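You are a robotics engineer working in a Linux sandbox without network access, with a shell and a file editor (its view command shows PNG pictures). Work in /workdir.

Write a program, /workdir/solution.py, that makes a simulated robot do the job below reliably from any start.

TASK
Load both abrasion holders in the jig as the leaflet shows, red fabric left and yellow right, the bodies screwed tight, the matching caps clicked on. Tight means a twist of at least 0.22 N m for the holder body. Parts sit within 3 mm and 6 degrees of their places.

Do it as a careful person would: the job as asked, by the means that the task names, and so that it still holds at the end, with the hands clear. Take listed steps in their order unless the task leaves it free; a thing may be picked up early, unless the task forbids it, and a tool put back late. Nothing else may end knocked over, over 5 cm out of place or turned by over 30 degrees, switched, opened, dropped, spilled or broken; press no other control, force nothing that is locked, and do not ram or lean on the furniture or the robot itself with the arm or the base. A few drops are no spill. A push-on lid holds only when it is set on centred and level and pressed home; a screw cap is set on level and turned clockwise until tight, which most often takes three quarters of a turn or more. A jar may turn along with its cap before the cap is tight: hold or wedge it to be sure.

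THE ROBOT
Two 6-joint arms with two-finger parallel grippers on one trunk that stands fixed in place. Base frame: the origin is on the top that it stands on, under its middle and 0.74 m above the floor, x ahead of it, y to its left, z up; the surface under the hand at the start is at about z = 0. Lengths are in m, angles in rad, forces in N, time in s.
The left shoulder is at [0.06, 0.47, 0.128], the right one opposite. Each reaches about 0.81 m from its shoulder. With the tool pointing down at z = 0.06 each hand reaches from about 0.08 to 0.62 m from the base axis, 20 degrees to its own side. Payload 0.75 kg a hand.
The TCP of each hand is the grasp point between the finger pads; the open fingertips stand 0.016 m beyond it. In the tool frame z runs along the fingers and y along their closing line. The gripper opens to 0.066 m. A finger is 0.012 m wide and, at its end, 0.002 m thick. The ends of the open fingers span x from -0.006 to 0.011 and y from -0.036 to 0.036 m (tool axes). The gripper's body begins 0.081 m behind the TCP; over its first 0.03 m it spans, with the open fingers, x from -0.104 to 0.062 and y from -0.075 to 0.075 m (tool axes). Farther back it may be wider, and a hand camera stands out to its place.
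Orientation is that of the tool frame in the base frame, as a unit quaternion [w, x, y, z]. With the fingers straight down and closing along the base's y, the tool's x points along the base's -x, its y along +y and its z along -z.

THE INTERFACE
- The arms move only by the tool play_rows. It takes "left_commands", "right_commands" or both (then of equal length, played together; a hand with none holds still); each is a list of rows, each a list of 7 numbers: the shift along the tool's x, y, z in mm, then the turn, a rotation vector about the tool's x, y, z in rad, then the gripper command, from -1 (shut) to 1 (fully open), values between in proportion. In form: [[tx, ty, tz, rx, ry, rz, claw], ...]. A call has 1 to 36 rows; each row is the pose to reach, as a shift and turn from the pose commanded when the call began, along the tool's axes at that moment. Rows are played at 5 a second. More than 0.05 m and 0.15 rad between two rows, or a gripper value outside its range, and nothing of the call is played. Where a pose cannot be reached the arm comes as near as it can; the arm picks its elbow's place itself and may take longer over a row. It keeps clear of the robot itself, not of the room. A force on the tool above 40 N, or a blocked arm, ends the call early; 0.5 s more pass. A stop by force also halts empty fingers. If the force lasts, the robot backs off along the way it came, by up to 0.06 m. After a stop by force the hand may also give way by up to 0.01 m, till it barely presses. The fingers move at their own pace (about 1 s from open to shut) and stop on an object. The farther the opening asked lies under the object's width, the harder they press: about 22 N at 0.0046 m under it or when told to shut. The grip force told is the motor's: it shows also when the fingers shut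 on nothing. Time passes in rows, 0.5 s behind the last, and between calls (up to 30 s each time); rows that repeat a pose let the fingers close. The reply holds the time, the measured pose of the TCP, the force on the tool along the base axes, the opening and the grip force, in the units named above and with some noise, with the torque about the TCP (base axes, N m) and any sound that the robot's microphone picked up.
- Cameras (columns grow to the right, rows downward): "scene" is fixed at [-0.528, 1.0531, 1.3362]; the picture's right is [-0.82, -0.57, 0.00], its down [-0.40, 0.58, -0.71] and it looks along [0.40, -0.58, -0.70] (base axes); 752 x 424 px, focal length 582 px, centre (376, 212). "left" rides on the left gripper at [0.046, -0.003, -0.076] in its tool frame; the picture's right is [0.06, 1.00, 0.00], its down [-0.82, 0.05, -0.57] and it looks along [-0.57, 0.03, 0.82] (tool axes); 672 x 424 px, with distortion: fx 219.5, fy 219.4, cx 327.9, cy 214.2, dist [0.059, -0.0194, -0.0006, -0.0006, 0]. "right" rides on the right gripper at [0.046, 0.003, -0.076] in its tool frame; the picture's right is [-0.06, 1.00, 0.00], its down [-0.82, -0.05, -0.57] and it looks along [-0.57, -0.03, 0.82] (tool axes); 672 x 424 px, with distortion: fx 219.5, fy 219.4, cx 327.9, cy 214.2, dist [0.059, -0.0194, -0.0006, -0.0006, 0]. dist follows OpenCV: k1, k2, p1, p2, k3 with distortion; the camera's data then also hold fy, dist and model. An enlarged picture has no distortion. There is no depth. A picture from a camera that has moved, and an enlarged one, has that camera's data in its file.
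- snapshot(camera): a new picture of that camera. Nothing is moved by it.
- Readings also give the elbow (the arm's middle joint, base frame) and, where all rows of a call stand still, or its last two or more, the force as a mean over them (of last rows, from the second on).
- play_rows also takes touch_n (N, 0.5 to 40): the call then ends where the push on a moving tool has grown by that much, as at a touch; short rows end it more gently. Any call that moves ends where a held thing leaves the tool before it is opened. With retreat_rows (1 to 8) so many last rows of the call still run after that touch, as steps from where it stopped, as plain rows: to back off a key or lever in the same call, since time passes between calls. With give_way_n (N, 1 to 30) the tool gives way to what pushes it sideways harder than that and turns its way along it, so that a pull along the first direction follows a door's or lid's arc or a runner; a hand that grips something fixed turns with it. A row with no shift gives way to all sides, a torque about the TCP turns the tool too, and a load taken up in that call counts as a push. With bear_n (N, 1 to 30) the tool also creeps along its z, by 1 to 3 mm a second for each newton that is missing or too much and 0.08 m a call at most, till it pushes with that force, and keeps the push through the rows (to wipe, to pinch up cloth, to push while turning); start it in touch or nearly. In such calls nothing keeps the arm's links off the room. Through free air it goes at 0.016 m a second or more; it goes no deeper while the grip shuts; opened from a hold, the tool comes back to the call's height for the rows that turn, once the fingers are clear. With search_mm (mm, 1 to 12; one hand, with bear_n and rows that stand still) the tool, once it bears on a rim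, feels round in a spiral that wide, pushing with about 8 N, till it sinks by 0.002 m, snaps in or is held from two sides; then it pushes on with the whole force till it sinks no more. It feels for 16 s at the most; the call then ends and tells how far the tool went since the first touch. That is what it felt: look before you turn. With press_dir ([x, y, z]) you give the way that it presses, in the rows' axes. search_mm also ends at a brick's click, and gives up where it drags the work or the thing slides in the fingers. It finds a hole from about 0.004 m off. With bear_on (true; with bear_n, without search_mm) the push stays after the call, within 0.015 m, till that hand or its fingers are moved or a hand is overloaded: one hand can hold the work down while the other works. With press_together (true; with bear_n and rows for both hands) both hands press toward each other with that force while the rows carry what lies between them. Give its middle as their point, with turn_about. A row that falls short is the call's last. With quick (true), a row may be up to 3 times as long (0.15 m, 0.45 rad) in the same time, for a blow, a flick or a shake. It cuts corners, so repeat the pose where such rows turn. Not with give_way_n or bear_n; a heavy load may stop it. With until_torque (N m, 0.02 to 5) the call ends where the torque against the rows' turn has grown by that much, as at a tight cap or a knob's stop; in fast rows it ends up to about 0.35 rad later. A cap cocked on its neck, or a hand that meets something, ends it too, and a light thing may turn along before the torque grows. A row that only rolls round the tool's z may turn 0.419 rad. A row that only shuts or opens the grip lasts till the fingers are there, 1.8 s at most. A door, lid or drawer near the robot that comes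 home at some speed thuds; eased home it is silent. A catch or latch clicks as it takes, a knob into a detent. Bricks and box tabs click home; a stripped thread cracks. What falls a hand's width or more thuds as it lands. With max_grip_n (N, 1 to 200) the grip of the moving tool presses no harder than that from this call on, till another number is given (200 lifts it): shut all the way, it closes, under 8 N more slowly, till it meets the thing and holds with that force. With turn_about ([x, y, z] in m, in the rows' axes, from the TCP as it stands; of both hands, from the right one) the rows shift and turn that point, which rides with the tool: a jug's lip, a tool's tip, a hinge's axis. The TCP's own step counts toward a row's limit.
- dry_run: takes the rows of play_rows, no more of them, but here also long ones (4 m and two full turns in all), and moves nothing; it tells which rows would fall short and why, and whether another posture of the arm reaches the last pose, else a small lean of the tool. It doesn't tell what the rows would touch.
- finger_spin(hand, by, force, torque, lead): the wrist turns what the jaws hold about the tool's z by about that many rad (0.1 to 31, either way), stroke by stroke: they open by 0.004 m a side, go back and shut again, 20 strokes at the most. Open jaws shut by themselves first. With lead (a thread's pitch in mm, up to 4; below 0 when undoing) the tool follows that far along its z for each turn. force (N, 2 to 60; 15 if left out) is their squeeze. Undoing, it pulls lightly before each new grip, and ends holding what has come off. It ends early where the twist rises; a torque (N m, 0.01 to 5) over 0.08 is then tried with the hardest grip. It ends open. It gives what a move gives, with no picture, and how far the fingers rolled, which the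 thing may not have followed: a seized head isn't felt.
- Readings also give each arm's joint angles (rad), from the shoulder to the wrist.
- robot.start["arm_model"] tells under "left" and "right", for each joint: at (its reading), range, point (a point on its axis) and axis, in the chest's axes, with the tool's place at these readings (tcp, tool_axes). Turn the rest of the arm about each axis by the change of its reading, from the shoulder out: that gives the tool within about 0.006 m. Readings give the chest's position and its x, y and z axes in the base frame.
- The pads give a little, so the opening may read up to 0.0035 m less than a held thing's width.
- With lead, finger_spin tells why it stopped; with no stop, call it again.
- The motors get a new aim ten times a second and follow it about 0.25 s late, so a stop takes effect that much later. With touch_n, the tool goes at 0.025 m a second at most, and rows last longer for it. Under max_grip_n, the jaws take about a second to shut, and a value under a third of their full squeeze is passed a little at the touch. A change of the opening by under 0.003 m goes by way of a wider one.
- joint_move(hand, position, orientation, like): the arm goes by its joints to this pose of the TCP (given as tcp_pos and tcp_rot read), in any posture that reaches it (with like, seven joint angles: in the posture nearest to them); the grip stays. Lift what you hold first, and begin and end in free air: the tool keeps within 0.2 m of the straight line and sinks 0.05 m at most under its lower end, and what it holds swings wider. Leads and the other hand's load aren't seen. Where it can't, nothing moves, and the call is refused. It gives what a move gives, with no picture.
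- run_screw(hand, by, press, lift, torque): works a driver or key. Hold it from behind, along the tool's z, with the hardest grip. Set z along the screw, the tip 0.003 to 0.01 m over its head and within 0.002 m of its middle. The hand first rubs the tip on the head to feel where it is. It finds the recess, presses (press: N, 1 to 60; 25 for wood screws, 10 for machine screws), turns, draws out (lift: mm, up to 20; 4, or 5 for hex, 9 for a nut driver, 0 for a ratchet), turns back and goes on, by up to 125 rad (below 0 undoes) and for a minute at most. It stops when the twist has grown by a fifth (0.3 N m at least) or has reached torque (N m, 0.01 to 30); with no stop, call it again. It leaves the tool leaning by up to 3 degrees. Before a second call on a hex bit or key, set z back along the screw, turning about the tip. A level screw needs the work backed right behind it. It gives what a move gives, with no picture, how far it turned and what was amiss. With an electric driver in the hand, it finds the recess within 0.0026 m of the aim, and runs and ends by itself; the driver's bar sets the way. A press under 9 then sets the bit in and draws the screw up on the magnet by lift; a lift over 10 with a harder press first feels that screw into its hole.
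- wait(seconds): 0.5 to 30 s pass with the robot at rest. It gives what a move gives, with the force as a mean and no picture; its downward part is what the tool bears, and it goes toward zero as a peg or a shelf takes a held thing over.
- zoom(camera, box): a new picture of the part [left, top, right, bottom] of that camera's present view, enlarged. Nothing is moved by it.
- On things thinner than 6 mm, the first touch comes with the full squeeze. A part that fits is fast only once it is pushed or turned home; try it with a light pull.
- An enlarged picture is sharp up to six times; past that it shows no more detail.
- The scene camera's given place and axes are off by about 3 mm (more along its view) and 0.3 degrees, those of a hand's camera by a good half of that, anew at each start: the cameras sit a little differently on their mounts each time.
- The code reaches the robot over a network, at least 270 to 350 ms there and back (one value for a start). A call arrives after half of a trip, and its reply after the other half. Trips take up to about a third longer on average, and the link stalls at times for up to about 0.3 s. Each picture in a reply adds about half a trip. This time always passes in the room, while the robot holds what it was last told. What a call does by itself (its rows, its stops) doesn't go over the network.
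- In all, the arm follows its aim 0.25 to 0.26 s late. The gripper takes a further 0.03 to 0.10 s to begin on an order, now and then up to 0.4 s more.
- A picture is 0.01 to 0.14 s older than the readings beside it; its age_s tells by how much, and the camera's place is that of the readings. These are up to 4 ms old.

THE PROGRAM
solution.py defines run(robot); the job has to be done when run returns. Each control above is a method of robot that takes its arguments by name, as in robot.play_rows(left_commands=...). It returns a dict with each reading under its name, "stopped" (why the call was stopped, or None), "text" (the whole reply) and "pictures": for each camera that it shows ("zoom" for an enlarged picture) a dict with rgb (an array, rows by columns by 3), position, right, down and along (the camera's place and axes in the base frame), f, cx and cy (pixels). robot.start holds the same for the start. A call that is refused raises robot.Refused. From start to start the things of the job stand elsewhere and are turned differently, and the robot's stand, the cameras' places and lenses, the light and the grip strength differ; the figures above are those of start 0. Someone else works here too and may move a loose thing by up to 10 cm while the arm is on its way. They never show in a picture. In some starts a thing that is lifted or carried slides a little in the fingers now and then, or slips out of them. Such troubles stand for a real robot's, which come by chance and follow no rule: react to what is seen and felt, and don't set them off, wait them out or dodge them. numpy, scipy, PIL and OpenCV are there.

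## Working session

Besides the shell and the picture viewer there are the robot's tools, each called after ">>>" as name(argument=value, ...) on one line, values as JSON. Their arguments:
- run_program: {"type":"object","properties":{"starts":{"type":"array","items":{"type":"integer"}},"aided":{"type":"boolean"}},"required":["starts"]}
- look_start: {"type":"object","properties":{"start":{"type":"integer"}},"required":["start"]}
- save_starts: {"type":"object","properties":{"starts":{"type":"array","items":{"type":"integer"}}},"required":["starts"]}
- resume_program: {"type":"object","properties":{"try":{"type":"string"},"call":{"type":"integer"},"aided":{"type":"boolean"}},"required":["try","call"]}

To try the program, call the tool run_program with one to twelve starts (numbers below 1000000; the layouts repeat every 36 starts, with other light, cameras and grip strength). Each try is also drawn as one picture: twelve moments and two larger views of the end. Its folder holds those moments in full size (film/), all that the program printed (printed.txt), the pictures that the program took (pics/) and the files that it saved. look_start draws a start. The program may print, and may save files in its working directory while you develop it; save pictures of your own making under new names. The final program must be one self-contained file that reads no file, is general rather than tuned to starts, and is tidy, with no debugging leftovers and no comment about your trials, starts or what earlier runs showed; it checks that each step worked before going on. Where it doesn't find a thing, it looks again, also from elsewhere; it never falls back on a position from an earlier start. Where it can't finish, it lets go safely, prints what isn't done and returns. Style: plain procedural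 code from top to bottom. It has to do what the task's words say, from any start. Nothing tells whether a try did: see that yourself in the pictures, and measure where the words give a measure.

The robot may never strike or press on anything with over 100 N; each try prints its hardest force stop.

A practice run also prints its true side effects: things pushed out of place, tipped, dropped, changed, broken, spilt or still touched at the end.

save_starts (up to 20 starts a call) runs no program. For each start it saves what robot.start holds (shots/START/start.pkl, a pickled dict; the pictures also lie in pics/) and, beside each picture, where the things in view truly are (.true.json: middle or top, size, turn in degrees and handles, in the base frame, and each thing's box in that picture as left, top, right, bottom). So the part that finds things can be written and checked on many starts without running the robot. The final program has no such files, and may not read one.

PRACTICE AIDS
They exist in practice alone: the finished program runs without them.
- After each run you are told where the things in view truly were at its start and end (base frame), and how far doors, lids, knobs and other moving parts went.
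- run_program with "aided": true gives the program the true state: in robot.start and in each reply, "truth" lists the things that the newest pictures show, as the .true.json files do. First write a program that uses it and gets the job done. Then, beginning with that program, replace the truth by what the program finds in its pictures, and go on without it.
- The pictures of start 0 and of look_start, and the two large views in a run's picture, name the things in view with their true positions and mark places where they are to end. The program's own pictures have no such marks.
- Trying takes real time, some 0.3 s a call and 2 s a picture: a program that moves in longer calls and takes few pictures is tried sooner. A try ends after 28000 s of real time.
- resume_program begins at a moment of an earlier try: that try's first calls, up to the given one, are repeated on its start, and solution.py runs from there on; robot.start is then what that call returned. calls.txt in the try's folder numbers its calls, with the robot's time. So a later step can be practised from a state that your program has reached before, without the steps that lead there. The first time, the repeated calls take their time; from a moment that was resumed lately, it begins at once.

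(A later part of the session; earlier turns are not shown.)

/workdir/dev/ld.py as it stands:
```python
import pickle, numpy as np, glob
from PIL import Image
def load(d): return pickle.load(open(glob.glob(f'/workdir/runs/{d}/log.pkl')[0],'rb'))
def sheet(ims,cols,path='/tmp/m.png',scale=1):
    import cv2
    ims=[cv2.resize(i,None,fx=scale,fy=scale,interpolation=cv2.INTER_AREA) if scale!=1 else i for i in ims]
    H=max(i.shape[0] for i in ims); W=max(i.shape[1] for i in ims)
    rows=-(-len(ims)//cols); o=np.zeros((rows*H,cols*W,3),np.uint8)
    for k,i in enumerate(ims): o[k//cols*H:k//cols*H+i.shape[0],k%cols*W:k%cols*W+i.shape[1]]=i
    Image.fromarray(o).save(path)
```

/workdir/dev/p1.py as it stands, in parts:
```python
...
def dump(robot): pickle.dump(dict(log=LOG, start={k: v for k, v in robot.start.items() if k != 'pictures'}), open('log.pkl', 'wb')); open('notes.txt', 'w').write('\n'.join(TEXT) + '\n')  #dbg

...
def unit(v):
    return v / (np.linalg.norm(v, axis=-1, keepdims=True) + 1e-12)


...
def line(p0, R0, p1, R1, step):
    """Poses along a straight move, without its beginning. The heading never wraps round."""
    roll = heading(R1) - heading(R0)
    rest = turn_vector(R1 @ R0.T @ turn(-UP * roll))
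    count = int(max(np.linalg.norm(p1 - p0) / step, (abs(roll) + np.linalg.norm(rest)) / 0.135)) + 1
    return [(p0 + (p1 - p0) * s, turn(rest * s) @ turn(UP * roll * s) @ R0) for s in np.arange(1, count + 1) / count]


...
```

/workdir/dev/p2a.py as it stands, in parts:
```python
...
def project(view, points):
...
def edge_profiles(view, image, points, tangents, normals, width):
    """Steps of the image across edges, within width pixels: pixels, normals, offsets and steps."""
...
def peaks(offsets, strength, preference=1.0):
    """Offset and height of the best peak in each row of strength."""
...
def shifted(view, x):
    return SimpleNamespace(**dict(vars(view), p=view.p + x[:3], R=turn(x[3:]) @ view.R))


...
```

View /tmp/m.png

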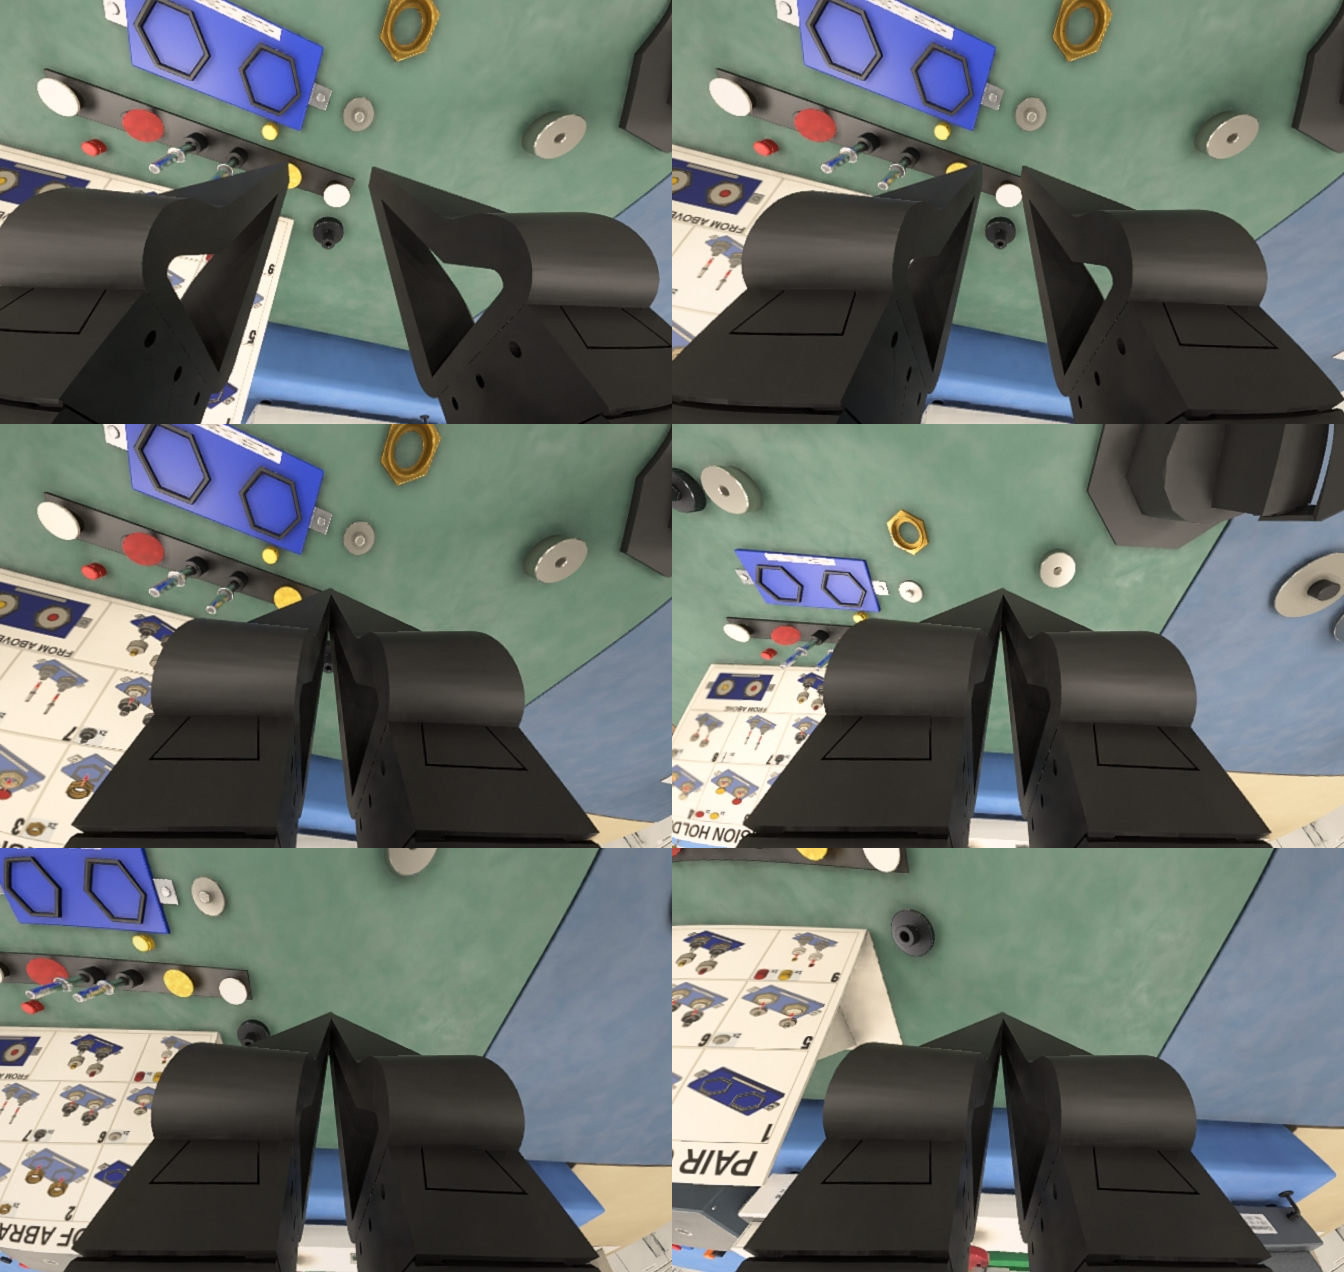

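```bash
cd /workdir/dev; cat > off.py <<'EOF'
"""offline helpers"""
import os; os.environ['OMP_NUM_THREADS']='1'; os.environ['OPENBLAS_NUM_THREADS']='1'
import sys,glob,json
from ld import *
import types
def lib(*files):
    m=types.ModuleType('sol'); src=''.join(open('/workdir/dev/'+f).read() for f in files); open('/tmp/sol_dev.py','w').write(src)
    exec(compile(src,'/tmp/sol_dev.py','exec'),m.__dict__); return m
from types import SimpleNamespace as NS
def getview(e):
    v=NS(**e['view']); v.rgb=v.rgb.astype('f4'); v.index=-1; h=NS(**e['hand']); h.views=[]; return v,h
def truth(s):
    T={}
    for f in glob.glob(f'/workdir/shots/{s}/pics/*.true.json'):
        for t in json.load(open(f))['things']: T[(t['name'],tuple(t['centre']))]=t
    return list(T.values())
EOF
cat > fing.py <<'EOF'
from off import *
from scipy.optimize import least_squares
import cv2
S=lib('p1.py','p2a.py')
V=[]
for k,d in enumerate(sorted(glob.glob('../runs/007_*'))):
    L=load(os.path.basename(d))['log']
    for j,h in enumerate(('left','right')):
        P=[e for e in L if e['kind']=='pic' and e['h']==h][-8:-4]
        for e in P:
            v,hd=getview(e); v.p=hd.mount.copy(); v.R=hd.mount_axes; v.k=2*k+j; v.cal=e['cal']; V.append(v)
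def edges(g,w):
    yc,xc,ya,xd,yd=g
    P=[];T=[];N=[]
    for s in(1,-1):
        for a,b,n,m in (((6,0,16),(-6,0,16),(0,-1,0),8),((-6,0,16),(xc,yc,-30),(0,-1,0),20),((6,ya,16),(xd,yd,-5),(1,0,0),20)):
            a,b=[(np.array(x)*1e-3+[0,w/2,0])*[1,s,1] for x in(a,b)]
            for t in np.linspace(.15,.85,m): P.append(a+(b-a)*t);T.append(S.unit(b-a));N.append(np.array(n)*[1,s,1.])
    return np.array(P),np.array(T),np.array(N)
x=np.r_[2,-6,2,11,14,np.zeros(36)]
def sh(v,x): return S.shifted(v,np.r_[x[5+3*v.k:8+3*v.k]*1e-3,0,0,0])
for w in(12,10,6,4,2,2):
    O=[]
    for v in V:
        pix,ac,off,st=S.edge_profiles(sh(v,x),v.rgb.max(2),*edges(x[:5],v.width),w); o,s=S.peaks(off,-st); O.append((pix+ac*o[:,None],ac,s>20))
    f=lambda x:np.concatenate([((S.project(sh(v,x),edges(x[:5],v.width)[0])-u)*n).sum(1)[ok] for v,(u,n,ok) in zip(V,O)])
    s=least_squares(f,x,loss='cauchy',f_scale=max(.3,w/5),max_nfev=6); x=s.x; print(w,x[:5].round(2),np.median(np.abs(s.fun)),len(s.fun))
M=x[5:].reshape(-1,3); print(M.round(2),M.mean(0),M.std(0))
print(np.array([v.cal[14:17] for v in V[::4]])*1000)
pickle.dump(x,open('/tmp/fx.pkl','wb'))
def ray(v,u):
    K=np.array([[v.focus[0],0,v.centre[0]],[0,v.focus[1],v.centre[1]],[0,0,1]]); d=cv2.undistortPoints(np.array([[u]],float),K,v.dist)[0,0]; return v.R@np.r_[d,1]
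ims=[]
vs=[v for v in V if v.k==4]
for v in vs:
    im=v.rgb.astype('u1').copy(); im=(255*(im/255.)**.6).astype('u1')
    for u in S.project(sh(v,x),edges(x[:5],v.width)[0]): cv2.circle(im,(int(u[0]),int(u[1])),1,(255,255,0),-1)
    for i in range(0,672,50): cv2.line(im,(i,140),(i,424),(0,255,255),1)
    for i in range(150,424,50): cv2.line(im,(0,i),(672,i),(0,255,255),1)
    ims.append(im[140:,300:])
sheet([cv2.resize(i,None,fx=2,fy=2) for i in (ims[0],ims[2],ims[3])],3)
print([v.width for v in vs], M[4])
EOF
python3 fing.py
```

```text
12 [  2.64 -11.49   4.77  10.16  13.17] 0.7563612955494479 4002
10 [  3.81 -16.66   1.91   9.72  12.04] 0.3730108834436329 4057
6 [  3.99 -17.79   1.17   9.65  11.87] 0.30480490949020933 3908
4 [  4.13 -18.38   0.74   9.6   11.78] 0.24117360547394429 3863
2 [  4.54 -22.02  -4.34   7.44  13.95] 0.1459297745884444 3820
2 [  4.54 -22.24  -5.17   7.35  14.06] 0.13541576803427705 3712
[[-5.57  0.55  1.32]
 [-5.7   0.91  1.85]
 [-5.4  -0.96  1.15]
 [-3.76  0.55  1.22]
 [-3.07 -0.66 -2.26]
 [-5.31 -2.    0.79]
 [-5.12  0.83  2.96]
 [-4.33 -1.17  0.37]
 [-1.88  0.44 -1.45]
 [-4.94 -0.23  1.41]
 [-5.17  0.21  0.62]
 [-1.38 -3.09 -2.27]] [-4.30239812 -0.38425364  0.47578743] [1.40994362 1.1875096  1.56752144]
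[[-0.01023502  0.2209176   0.03832771]
 [-1.01664843  0.52701857  0.02774344]
 [-0.81317635 -0.65963929  0.02477517]
 [ 0.82522683  0.46240353  0.0276922 ]
 [ 0.60765412 -0.57821508 -0.10045694]
 [-0.63807746 -1.00143439  0.01151225]
 [-1.02481441  0.43000044  0.10175536]
 [ 0.10589084 -0.37116166  0.01864862]
 [ 1.14072912  0.10840559 -0.04099928]
 [-0.4226382  -0.1396042   0.03822343]
 [-0.35609552 -0.14273879  0.10409934]
 [ 1.71644644 -1.69649386 -0.18328614]]
[0.0661, 0.052, 0.038, 0.0181] [-3.07095786 -0.65688987 -2.25943427]
```

```bash
cd /workdir; ls dev runs; cat dev/p1.py
```

```text
dev:
G.npy
base0.py
cal1.py
cal2.py
cal3.py
cal4.py
e1.py
e2.py
e3.py
fing.py
kin0.py
ld.py
off.py
p1.py
p2a.py
views.pkl
views2.pkl
vis0.py

runs:
001_start0
003_start7
004_start7
005_start2
005_start7
006_start4
006_start7
007_start1
007_start11
007_start12
007_start17
007_start3
007_start8
"""Load two abrasion holders in the jig, in the order of the leaflet.

Each arm first calibrates its joint offsets by looking at the jig. All parts are then found,
gripped, measured in the fingers, set in and checked with the hand cameras.
Lengths are in metres; poses are true poses of the TCP unless they are called "read".
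"""
from types import SimpleNamespace

import cv2
import numpy as np
from scipy.spatial.transform import Rotation
import pickle, time  #dbg
np.set_printoptions(suppress=True, linewidth=250)  #dbg
LOG = []  #dbg
TEXT = []  #dbg
def note(*a): TEXT.append(' '.join(str(np.round(x, 2)) if isinstance(x, (np.ndarray, float, np.floating)) else str(x) for x in a))  #dbg
def dump(robot): pickle.dump(dict(log=LOG, start={k: v for k, v in robot.start.items() if k != 'pictures'}), open('log.pkl', 'wb')); open('notes.txt', 'w').write('\n'.join(TEXT) + '\n')  #dbg

UP = np.array([0.0, 0.0, 1.0])
JOINTS = [0, 1, 3, 4, 5, 6]     # the joints of the arm model that move
TIP = 0.016                     # fingertips beyond the TCP
OPEN = 0.066                    # widest opening
REACH = 0.594                   # farthest that the wrist is sent from the shoulder
# Calibration: joint offsets, shoulder and elbow flex, shift of the base, turn of the camera mount,
# shift of the camera mount. These are the spreads expected of them.
CALIBRATION_SPREAD = np.array([0.06, 0.02, 0.02, 0.08, 0.05, 0.05, 0.02, 0.01, 0.03, 0.03, 0.002,
                               0.003, 0.003, 0.003, 0.0005, 0.0005, 0.0005])
# Joint offsets from which a pose is approached, so that friction always holds the joints back alike.
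RUN_UP = np.array([0.008, -0.02, -0.035, 0.02, 0.045, 0.02])


class Trouble(Exception):
    """A step did not work."""


# ---------------------------------------------------------------- kinematics

def turn(vector):
    return cv2.Rodrigues(np.asarray(vector, float))[0]


def turn_vector(matrix):
    return Rotation.from_matrix(matrix).as_rotvec()


def unit(v):
    return v / (np.linalg.norm(v, axis=-1, keepdims=True) + 1e-12)


def wrap(angle, period=2 * np.pi):
    return (angle + period / 2) % period - period / 2


def downward(yaw):
    """Tool axes with the fingers straight down and the camera looking toward the heading yaw."""
    return turn(UP * yaw) @ np.diag([-1.0, 1.0, -1.0])


def heading(R):
    return np.arctan2(-R[0, 1], R[1, 1])


def forward(hand, q):
    """Pose of the TCP, Jacobian and joint places for joint angles q."""
    R, t = np.eye(3), np.zeros(3)
    axes, points = np.zeros((6, 3)), np.zeros((6, 3))
    for i in range(6):
        axes[i], points[i] = R @ hand.axes[i], R @ hand.points[i] + t
        R = R @ turn(hand.axes[i] * (q[i] - hand.zero[i]))
        t = points[i] - R @ hand.points[i]
    p = R @ hand.tcp + t
    return p, R @ hand.tool, np.vstack([np.cross(axes, p - points).T, axes.T]), points


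def inverse(hand, p, R, q):
    for _ in range(40):
        at, axes, jacobian, _ = forward(hand, q)
        error = np.r_[p - at, turn_vector(R @ axes.T)]
        if np.abs(error).max() < 1e-5:
            return q
        step = np.linalg.solve(jacobian.T @ jacobian + 1e-6 * np.eye(6), jacobian.T @ error)
        q = q + step * min(1.0, 0.3 / np.abs(step).max())
    raise Trouble("a pose is out of reach")


def levers(hand, q):
    """How far the wrist stands out from the shoulder and from the elbow."""
    points = forward(hand, q)[3]
    return np.linalg.norm((points[4] - points[1])[:2]), np.linalg.norm((points[4] - points[2])[:2])


def joint_errors(hand, q):
    shoulder, elbow = levers(hand, q)
    errors = hand.calibration[:6].copy()
    errors[1:3] += hand.calibration[6:8] * [shoulder - 0.45, elbow - 0.28]
    return errors


def true_pose(hand, q):
    p, R = forward(hand, q + joint_errors(hand, q))[:2]
    return p + hand.calibration[8:11] + hand.trim, R


def joints_for(hand, p, R, near):
    """Read joint angles at which the tool truly has this pose."""
    q = inverse(hand, p - hand.calibration[8:11] - hand.trim, R, near)
    return q - joint_errors(hand, q)


def in_reach(hand, p, R, margin=0.0):
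    wrist = p - R[:, 2] * hand.wrist_length - hand.calibration[8:11] - hand.points[1]
    return np.linalg.norm(wrist) < REACH - margin and np.linalg.norm(wrist[:2]) > 0.09


def bearing(hand, p):
    return np.arctan2(p[1] - hand.points[1][1], p[0] - hand.points[1][0])


# ---------------------------------------------------------------- moving

def new_hand(robot, name):
    model = robot.start["arm_model"][name]
    chest = np.array(robot.start["chest position"])
    hand = SimpleNamespace(
        robot=robot, name=name, side=1 if name == "left" else -1,
        zero=np.array(model["at"])[JOINTS], axes=unit(np.array(model["axis"])[JOINTS]),
        points=np.array(model["point"])[JOINTS] + chest, tcp=np.array(model["tcp"]) + chest,
        tool=Rotation.from_matrix(np.array(model["tool_axes"]).T).as_matrix(),
        calibration=np.zeros(len(CALIBRATION_SPREAD)), trim=np.zeros(3), views=[],
        lag=np.zeros(6), lifting=False, opening=OPEN, load=None)
    hand.wrist_length = np.linalg.norm(hand.tcp - hand.points[4])
    take_reading(hand, robot.start)
    hand.command = hand.q.copy()
    hand.aim = hand.q.copy()
    seen = robot.start["pictures"][name]
    p, R = forward(hand, hand.q)[:2]
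    hand.mount = R.T @ (seen["position"] - p)
    hand.mount_axes = R.T @ picture_axes(seen)
    hand.mount_shift = np.zeros(3)
    return hand


def picture_axes(picture):
    return Rotation.from_matrix(np.array([picture["right"], picture["down"], picture["along"]]).T).as_matrix()


def take_reading(hand, reply):
    w, x, y, z = reply[hand.name + "_tcp_rot"]
    hand.q = inverse(hand, np.array(reply[hand.name + "_tcp_pos"]), Rotation.from_quat([x, y, z, w]).as_matrix(),
                     np.array(reply[hand.name + "_joint angles"])[JOINTS])
    hand.width = reply[hand.name + "_grip_width"]
    hand.reply = reply


def pose(hand):
    return true_pose(hand, hand.q)


def rows_for(hand, commands):
    p0, R0 = forward(hand, hand.command)[:2]
    claw = float(np.clip(2 * hand.opening / OPEN - 1, -1, 1))
    poses = [forward(hand, q)[:2] for q in commands]
    return [[*(R0.T @ (p - p0) * 1000).tolist(), *turn_vector(R0.T @ R).tolist(), claw] for p, R in poses]


def play(hand, commands, **options):
    """Play joint commands as rows. Returns why the call was stopped, or None."""
    for first in range(0, len(commands), 36):
        part = commands[first:first + 36]
        reply = hand.robot.play_rows(**{hand.name + "_commands": rows_for(hand, part)}, **options)
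        take_reading(hand, reply)
        hand.command = part[-1]
        LOG.append(dict(kind='move', h=hand.name, cmd=part[-1], q=hand.q, pose=pose(hand), r=reply, n=len(part)))  #dbg
        extra = [l for l in reply['text'].split('\n') if not l.startswith(('t:', 'left', 'right', 'chest', 'truth'))]  #dbg
        if extra: note('   reply', len(LOG), reply['t'], extra)  #dbg
        if reply["stopped"]:
            hand.command, hand.aim, hand.lifting = hand.q.copy(), hand.q.copy(), False
            return reply["stopped"]
    return None


def commands_for(hand, aims):
    """Commands that take the joints through aims despite their friction, in rows of allowed length."""
    commands, last = [], hand.command
    for aim in aims:
        if abs(aim[1] - hand.aim[1]) > 0.002:
            hand.lifting = aim[1] < hand.aim[1]
        hand.aim = aim
        command = aim - hand.lag
        if hand.lifting:
            command[1] -= 0.008 + 0.065 * levers(hand, aim)[0]
        (p0, R0), (p1, R1) = forward(hand, last)[:2], forward(hand, command)[:2]
        steps = int(max(np.linalg.norm(p1 - p0) / 0.047, np.linalg.norm(turn_vector(R0.T @ R1)) / 0.146)) + 1
        commands += [last + (command - last) * (i + 1) / steps for i in range(steps)]
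        last = command
    return commands


def line(p0, R0, p1, R1, step):
    """Poses along a straight move, without its beginning. The heading never wraps round."""
    roll = heading(R1) - heading(R0)
    rest = turn_vector(R1 @ R0.T @ turn(-UP * roll))
    count = int(max(np.linalg.norm(p1 - p0) / step, (abs(roll) + np.linalg.norm(rest)) / 0.135)) + 1
    return [(p0 + (p1 - p0) * s, turn(rest * s) @ turn(UP * roll * s) @ R0) for s in np.arange(1, count + 1) / count]


def aims_for(hand, poses):
    aims = [hand.aim]
    for p, R in poses:
        aims.append(joints_for(hand, p, R, aims[-1]))
    return aims[1:]


def aimed_pose(hand):
    return true_pose(hand, hand.aim)


def move(hand, p, R, step=0.03, rest=1, **options):
    """Move the tool in a straight line."""
    aims = aims_for(hand, line(*aimed_pose(hand), p, R, step))
    return play(hand, commands_for(hand, aims + aims[-1:] * rest), **options)


def run_in(hand, goal):
    """Aims that reach the joint angles goal from a little above and aside."""
    run_up = RUN_UP * [1, 1, 1, 1, 1, 1]
    return [goal + run_up * share for share in (1, 1, 0.65, 0.35, 0.12, 0, 0)]


def settle(hand, p, R, across, height=0.001, tries=6):
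    """Approach a pose again and again, learning the joints' lag, until the tool rests there."""
    for attempt in range(tries):
        goal = joints_for(hand, p, R, hand.aim)
        aims = run_in(hand, goal)
        if play(hand, commands_for(hand, aims)):
            raise Trouble("the arm was stopped")
        error = pose(hand)[0] - p
        note('   settle', attempt, error * 1000, (hand.q - goal) * 1000, hand.lag * 1000)  #dbg
        slack = 1 + 0.15 * attempt
        if np.linalg.norm(error[:2]) < across * slack and abs(error[2]) < height * slack \
                and np.linalg.norm(turn_vector(pose(hand)[1] @ R.T)) < 0.012 * slack:
            return True
        miss = hand.q - goal
        hand.lag = hand.lag + miss * (1.0 if np.linalg.norm(error) > 0.002 else 0.5)
    return False


def set_opening(hand, opening, **options):
    hand.opening = opening
    return play(hand, [hand.command] * 2, **options)
```

```bash
cd /workdir; cat dev/p2a.py; cat dev/e3.py; cat dev/ld.py dev/off.py dev/fing.py
```

```text
# ---------------------------------------------------------------- pictures

def camera_pose(hand, q):
    p, R = true_pose(hand, q)
    return (p + R @ (hand.mount + hand.mount_shift + hand.calibration[14:17]),
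            R @ turn(hand.calibration[11:14]) @ hand.mount_axes)


def look(hand, box=None):
    """A new picture of the hand's camera, or an enlarged part of it, with the camera's true pose."""
    if box is None:
        picture = hand.robot.snapshot(camera=hand.name)["pictures"][hand.name]
    else:
        picture = hand.robot.zoom(camera=hand.name, box=box)["pictures"]["zoom"]
    R = picture_axes(picture) @ hand.mount_axes.T
    hand.q = inverse(hand, picture["position"] - R @ hand.mount, R, hand.q)
    view = SimpleNamespace(rgb=picture["rgb"].astype(np.float32), q=hand.q, width=hand.width,
                           focus=np.array([picture["f"], picture.get("fy", picture["f"])]),
                           centre=np.array([picture["cx"], picture["cy"]]), dist=picture.get("dist", np.zeros(5)))
    view.p, view.R = camera_pose(hand, view.q)
    view.tool = pose(hand)
    LOG.append(dict(kind='pic', h=hand.name, view=dict(vars(view), rgb=picture['rgb']), cal=hand.calibration.copy(), hand={k: v for k, v in vars(hand).items() if k not in ('robot', 'views', 'reply')}, t=hand.reply['t']))  #dbg
    view.index = len(LOG) - 1  #dbg
    return view


def project(view, points):
    local = (points - view.p) @ view.R
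    depth = np.maximum(local[..., 2], 1e-3)
    x, y = local[..., 0] / depth, local[..., 1] / depth
    k1, k2, p1, p2 = view.dist[:4]
    r2 = np.minimum(x * x + y * y, 3.6)
    radial = 1 + k1 * r2 + k2 * r2 * r2
    return view.centre + view.focus * np.stack([x * radial + 2 * p1 * x * y + p2 * (r2 + 2 * x * x),
                                                y * radial + p1 * (r2 + 2 * y * y) + 2 * p2 * x * y], -1)


def sample(image, pixels, outside=0.0):
    """Image values at a two-dimensional array of pixel places."""
    return cv2.remap(image, (pixels - 0.5).astype(np.float32), None, cv2.INTER_LINEAR,
                     borderMode=cv2.BORDER_CONSTANT, borderValue=(outside,) * 3)


def blueness(view):
    return view.rgb[..., 2] - 0.5 * (view.rgb[..., 0] + view.rgb[..., 1])


def finger_mask(view):
    dark = (view.rgb.max(2) < 85) & (np.arange(424)[:, None] > 150)
    return cv2.dilate(cv2.morphologyEx(dark.astype(np.float32), cv2.MORPH_OPEN, np.ones((13, 13))), np.ones((9, 9)))


# ---------------------------------------------------------------- the jig as a calibration target

POCKET = 0.05                   # each pocket from the middle of the jig
PLATE_TOP = 0.008


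def hexagon(apothem, yaw=0.0):
    angles = yaw + np.pi / 6 + np.arange(6) * np.pi / 3
    return np.c_[np.cos(angles), np.sin(angles)] * apothem / np.cos(np.pi / 6)


def rectangle(x0, x1, half_width):
    return np.array([[x0, -half_width], [x1, -half_width], [x1, half_width], [x0, half_width]])


def prism_outline(corners, low, high, eye, hollow=False, spacing=0.004):
    """Points, tangents and outward normals of a prism's outline as seen from eye."""
    points, tangents, normals = [], [], []
    for a, b in zip(corners, np.roll(corners, -1, 0)):
        along = unit(b - a)
        normal = np.array([along[1], -along[0]]) * (-1 if hollow else 1)
        z = low if (eye[:2] - a) @ normal > 0 else high
        count = max(3, int(np.linalg.norm(b - a) / spacing))
        for s in (np.arange(count) + 0.8) / (count + 0.6):
            points.append([*(a + (b - a) * s), z])
            tangents.append([*along, 0])
            normals.append([*normal, 0])
    return np.array(points), np.array(tangents), np.array(normals)


def jig_edges(jig, eye):
    """Edges of the jig's blue: points, tangents and normals that lead out of the blue."""
    eye = eye - jig
    outlines = [prism_outline(rectangle(-0.05, 0.0397, 0.0947), 0.002, 0.0066, eye)]
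    dark = [prism_outline(rectangle(-0.048, -0.0388, 0.05), PLATE_TOP, PLATE_TOP, eye)]
    for y in (POCKET, -POCKET):
        dark.append(prism_outline(hexagon(0.03035) + [0, y], PLATE_TOP, 0.0123, eye))
        dark.append(prism_outline(hexagon(0.0258) + [0, y], PLATE_TOP, 0.01115, eye, hollow=True))
    outlines += [(points, tangents, -normals) for points, tangents, normals in dark]
    points, tangents, normals = (np.concatenate(column) for column in zip(*outlines))
    return points + jig, tangents, normals


def edge_profiles(view, image, points, tangents, normals, width):
    """Steps of the image across edges, within width pixels: pixels, normals, offsets and steps."""
    pixels = project(view, points)
    along = unit(project(view, points + tangents * 1e-4) - pixels)
    across = np.c_[along[:, 1], -along[:, 0]]
    across *= np.where(((project(view, points + normals * 1e-4) - pixels) * across).sum(1) < 0, -1, 1)[:, None]
    offsets = np.arange(-width - 1.5, width + 1.6, 0.5)
    places = pixels[:, None] + across[:, None] * offsets[None, :, None]
    values = sum(sample(image, places + along[:, None] * k) for k in (-1, 0, 1)) / 3
    return pixels, across, offsets[2:-2], values[:, :-4] - values[:, 4:]


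def peaks(offsets, strength, preference=1.0):
    """Offset and height of the best peak in each row of strength."""
    inner = strength[:, 1:-1]
    is_peak = (inner >= strength[:, :-2]) & (inner >= strength[:, 2:])
    best = (np.where(is_peak, strength[:, 1:-1], 0) * preference).argmax(1) + 1
    rows = np.arange(len(best))
    before, at, after = strength[rows, best - 1], strength[rows, best], strength[rows, best + 1]
    shift = np.clip(0.25 * (before - after) / np.minimum(before - 2 * at + after, -1e-6), -0.25, 0.25)
    return offsets[best] + shift, np.where(is_peak[rows, best - 1], at, 0)


def robust_fit(residuals, spread, start, scale, rounds=4):
    """Minimise outlier-proof residuals (pixels) under a prior of this spread about zero."""
    x = start.copy()
    steps = np.minimum(spread, 1e-3) * 0.01
    for _ in range(rounds):
        r = residuals(x)
        slope = np.stack([(residuals(x + np.eye(len(x))[i] * steps[i]) - r) / steps[i] for i in range(len(x))], 1)
        weights = 1 / (1 + (r / scale) ** 2) / max(scale, 0.6) ** 2
        information = slope.T @ (slope * weights[:, None])
        x = x - np.linalg.solve(information + np.diag(spread ** -2.0), slope.T @ (weights * r) + x / spread ** 2)
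    return x, residuals(x), information


def shifted(view, x):
    return SimpleNamespace(**dict(vars(view), p=view.p + x[:3], R=turn(x[3:]) @ view.R))


def in_picture(view, pixels, border=4):
    height, width = view.rgb.shape[:2]
    return (pixels > border).all(-1) & (pixels < [width - border, height - border]).all(-1)


def fit_jig(view, jig, widths, spread, start=np.zeros(6)):
    """The camera's pose that makes the jig's edges fit, and how well that is known; None if they do not."""
    blue, hidden = blueness(view), finger_mask(view)
    x = start
    for width in widths:
        moved = shifted(view, x)
        points, tangents, normals = jig_edges(jig, moved.p)
        pixels, across, offsets, steps = edge_profiles(moved, blue, points, tangents, normals, width)
        offset, strength = peaks(offsets, steps)
        free = in_picture(view, pixels) & (sample(hidden, pixels[None])[0] < 0.1)
        good = free & (strength > 0.25 * np.percentile(blue, 99.7))
        if good.sum() < 40:
            return None
        found = (pixels + across * offset[:, None])[good]
        x, r, information = robust_fit(lambda x: ((project(shifted(view, x), points[good]) - found) * across[good]).sum(1),
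                                       spread, x, max(0.35, width / 5))
    share = (np.abs(r) < 0.7).sum() / free.sum()
    note('   jig fit', view.index, x[:3] * 1000, np.degrees(x[3:]), good.sum(), share, np.median(np.abs(r)))  #dbg
    if share < 0.55:
        return None
    moved = shifted(view, x)
    return SimpleNamespace(q=view.q, p=moved.p, R=moved.R, information=information)


def rough_jig_fit(view, jig):
    """Fit the jig in a picture whose pose may be some degrees and centimetres off."""
    blue = np.clip(blueness(view) / 60, -0.3, 1) * (1 - finger_mask(view))
    inside = jig + [[x, y, PLATE_TOP] for x in np.linspace(-0.046, 0.035, 7) for y in np.linspace(-0.09, 0.09, 13)]
    around = jig + np.array([[x, y, 0] for x in (-0.058, 0.048) for y in np.linspace(-0.1, 0.1, 20)]
                            + [[x, y, 0] for y in (-0.103, 0.103) for x in np.linspace(-0.05, 0.04, 10)])

    def score(x):
        moved = shifted(view, x)
        return (sample(blue, project(moved, inside)[None]).mean()
                - np.maximum(sample(blue, project(moved, around)[None]), 0).mean())

    slides = np.arange(-0.06, 0.061, 0.01)
    x = max((np.array([a, b, 0, 0, 0, 0.0]) for a in slides for b in slides), key=score)
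    for size in (2, 2, 1, 1, 1, 0.5, 0.5):
        for axis, step in enumerate((0.003, 0.003, 0.005, 0.02, 0.02, 0.02)):
            change = np.eye(6)[axis] * step * size
            if axis >= 3:
                change[:3] = np.cross(change[3:], view.p + x[:3] - jig)
            x = max((x + change * k for k in (0, -1, 1, -2, 2)), key=score)
    return fit_jig(view, jig, (8, 8, 5, 3, 2, 2), np.array([0.05] * 3 + [0.1] * 3), x)


def recalibrate(hand):
    """Fit the arm's calibration to all its views of the jig."""
    for _ in range(4):
        matrix = np.diag(CALIBRATION_SPREAD ** -2.0)
        vector = -matrix @ hand.calibration
        for seen in hand.views:
            tcp, tool, jacobian, _ = forward(hand, seen.q + joint_errors(hand, seen.q))
            p, R = camera_pose(hand, seen.q)
            slope = np.zeros((6, len(vector)))
            slope[:3, :6] = jacobian[:3] + np.cross(jacobian[3:].T, tool @ hand.mount).T
            slope[3:, :6] = jacobian[3:]
            slope[:, 6:8] = slope[:, 1:3] * (np.array(levers(hand, seen.q)) - [0.45, 0.28])
            slope[:3, 8:11], slope[3:, 11:14], slope[:3, 14:17] = np.eye(3), tool, tool
            miss = np.r_[seen.p - p + hand.trim, turn_vector(seen.R @ R.T)]
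            weight = np.linalg.inv(np.linalg.inv(seen.information) + np.diag([0.0002] * 3 + [0.001] * 3) ** 2)
            weight = weight / np.sqrt(1 + miss @ weight @ miss / 30)
            matrix += slope.T @ weight @ slope
            vector += slope.T @ weight @ miss
        hand.calibration = hand.calibration + np.linalg.solve(matrix, vector)
    note('   cal', hand.name, hand.calibration * 1000)  #dbg


def ground_map(view, image, z, area, cell):
    """The picture drawn on the level z; rows run along x and columns along y."""
    x, y = np.meshgrid(np.arange(area[0], area[1], cell), np.arange(area[2], area[3], cell), indexing="ij")
    return sample(image, project(view, np.stack([x, y, np.full_like(x, z)], -1)))


def spot_jig(view):
    """Middle of a blue patch of the jig's size, or None."""
    area, cell = (0.05, 0.55, -0.35, 0.35), 0.003
    blue = ground_map(view, (blueness(view) > 35).astype(np.float32), PLATE_TOP, area, cell)
    score = 2 * cv2.boxFilter(blue, -1, (61, 29), normalize=False) - cv2.boxFilter(blue, -1, (81, 49), normalize=False)
    row, column = np.unravel_index(score.argmax(), score.shape)
    if score[row, column] < 0.45 * 61 * 29:
        return None
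    return np.array([area[0] + row * cell + 0.005, area[2] + column * cell, 0.0])
def park(h): move(h, np.array([0.30,0.45*h.side,0.24]), downward(0), 0.04)
def run(robot):
    H=[new_hand(robot,n) for n in('left','right')]
    for h in H: park(h)
    jig=None
    try:
      for h in H:
        s=h.side
        if jig is None:
            move(h,np.array([0.27,0.1*s,0.22]),downward(0),0.04); v=look(h); jig=spot_jig(v); note('jig',jig*1000)
        LOG.append(dict(kind='jig',jig=jig))
        for k,(x,y,z,yaw) in enumerate(((0,0.09,0.15,0),(0,0.07,0.07,0),(0,0.05,0.07,-1.4),(-0.02,0.14,0.12,-1.3),(0.0,0.12,0.22,0.3))):
            move(h,jig+[x,y*s,z],downward(yaw*s),0.04,rest=2); v=look(h)
            f=rough_jig_fit(v,jig) if k<2 else fit_jig(v,jig,(8,5,3,2),np.array([.01]*3+[.03]*3))
            if f: h.views.append(f); recalibrate(h)
        for w in (0.052,0.038,0.018,0.0):
            set_opening(h,w); look(h)
        LOG.append(dict(kind='survey'))
        for x in (0.14,0.30,0.45):
            move(h,np.array([x,0.26*s,0.27]),downward(0),0.04,rest=2); look(h)
        h.opening=OPEN
        park(h)
    finally: dump(robot)
import pickle, numpy as np, glob
from PIL import Image
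def load(d): return pickle.load(open(glob.glob(f'/workdir/runs/{d}/log.pkl')[0],'rb'))
def sheet(ims,cols,path='/tmp/m.png',scale=1):
    import cv2
    ims=[cv2.resize(i,None,fx=scale,fy=scale,interpolation=cv2.INTER_AREA) if scale!=1 else i for i in ims]
    H=max(i.shape[0] for i in ims); W=max(i.shape[1] for i in ims)
    rows=-(-len(ims)//cols); o=np.zeros((rows*H,cols*W,3),np.uint8)
    for k,i in enumerate(ims): o[k//cols*H:k//cols*H+i.shape[0],k%cols*W:k%cols*W+i.shape[1]]=i
    Image.fromarray(o).save(path)
"""offline helpers"""
import os; os.environ['OMP_NUM_THREADS']='1'; os.environ['OPENBLAS_NUM_THREADS']='1'
import sys,glob,json
from ld import *
import types
def lib(*files):
    m=types.ModuleType('sol'); src=''.join(open('/workdir/dev/'+f).read() for f in files); open('/tmp/sol_dev.py','w').write(src)
    exec(compile(src,'/tmp/sol_dev.py','exec'),m.__dict__); return m
from types import SimpleNamespace as NS
def getview(e):
    v=NS(**e['view']); v.rgb=v.rgb.astype('f4'); v.index=-1; h=NS(**e['hand']); h.views=[]; return v,h
def truth(s):
    T={}
    for f in glob.glob(f'/workdir/shots/{s}/pics/*.true.json'):
        for t in json.load(open(f))['things']: T[(t['name'],tuple(t['centre']))]=t
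    return list(T.values())
from off import *
from scipy.optimize import least_squares
import cv2
S=lib('p1.py','p2a.py')
V=[]
for k,d in enumerate(sorted(glob.glob('../runs/007_*'))):
    L=load(os.path.basename(d))['log']
    for j,h in enumerate(('left','right')):
        P=[e for e in L if e['kind']=='pic' and e['h']==h][-8:-4]
        for e in P:
            v,hd=getview(e); v.p=hd.mount.copy(); v.R=hd.mount_axes; v.k=2*k+j; v.cal=e['cal']; V.append(v)
def edges(g,w):
    yc,xc,ya,xd,yd=g
    P=[];T=[];N=[]
    for s in(1,-1):
        for a,b,n,m in (((6,0,16),(-6,0,16),(0,-1,0),8),((-6,0,16),(xc,yc,-30),(0,-1,0),20),((6,ya,16),(xd,yd,-5),(1,0,0),20)):
            a,b=[(np.array(x)*1e-3+[0,w/2,0])*[1,s,1] for x in(a,b)]
            for t in np.linspace(.15,.85,m): P.append(a+(b-a)*t);T.append(S.unit(b-a));N.append(np.array(n)*[1,s,1.])
    return np.array(P),np.array(T),np.array(N)
x=np.r_[2,-6,2,11,14,np.zeros(36)]
def sh(v,x): return S.shifted(v,np.r_[x[5+3*v.k:8+3*v.k]*1e-3,0,0,0])
for w in(12,10,6,4,2,2):
    O=[]
    for v in V:
        pix,ac,off,st=S.edge_profiles(sh(v,x),v.rgb.max(2),*edges(x[:5],v.width),w); o,s=S.peaks(off,-st); O.append((pix+ac*o[:,None],ac,s>20))
    f=lambda x:np.concatenate([((S.project(sh(v,x),edges(x[:5],v.width)[0])-u)*n).sum(1)[ok] for v,(u,n,ok) in zip(V,O)])
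    s=least_squares(f,x,loss='cauchy',f_scale=max(.3,w/5),max_nfev=6); x=s.x; print(w,x[:5].round(2),np.median(np.abs(s.fun)),len(s.fun))
M=x[5:].reshape(-1,3); print(M.round(2),M.mean(0),M.std(0))
print(np.array([v.cal[14:17] for v in V[::4]])*1000)
pickle.dump(x,open('/tmp/fx.pkl','wb'))
def ray(v,u):
    K=np.array([[v.focus[0],0,v.centre[0]],[0,v.focus[1],v.centre[1]],[0,0,1]]); d=cv2.undistortPoints(np.array([[u]],float),K,v.dist)[0,0]; return v.R@np.r_[d,1]
ims=[]
vs=[v for v in V if v.k==4]
for v in vs:
    im=v.rgb.astype('u1').copy(); im=(255*(im/255.)**.6).astype('u1')
    for u in S.project(sh(v,x),edges(x[:5],v.width)[0]): cv2.circle(im,(int(u[0]),int(u[1])),1,(255,255,0),-1)
    for i in range(0,672,50): cv2.line(im,(i,140),(i,424),(0,255,255),1)
    for i in range(150,424,50): cv2.line(im,(0,i),(672,i),(0,255,255),1)
    ims.append(im[140:,300:])
sheet([cv2.resize(i,None,fx=2,fy=2) for i in (ims[0],ims[2],ims[3])],3)
print([v.width for v in vs], M[4])
```

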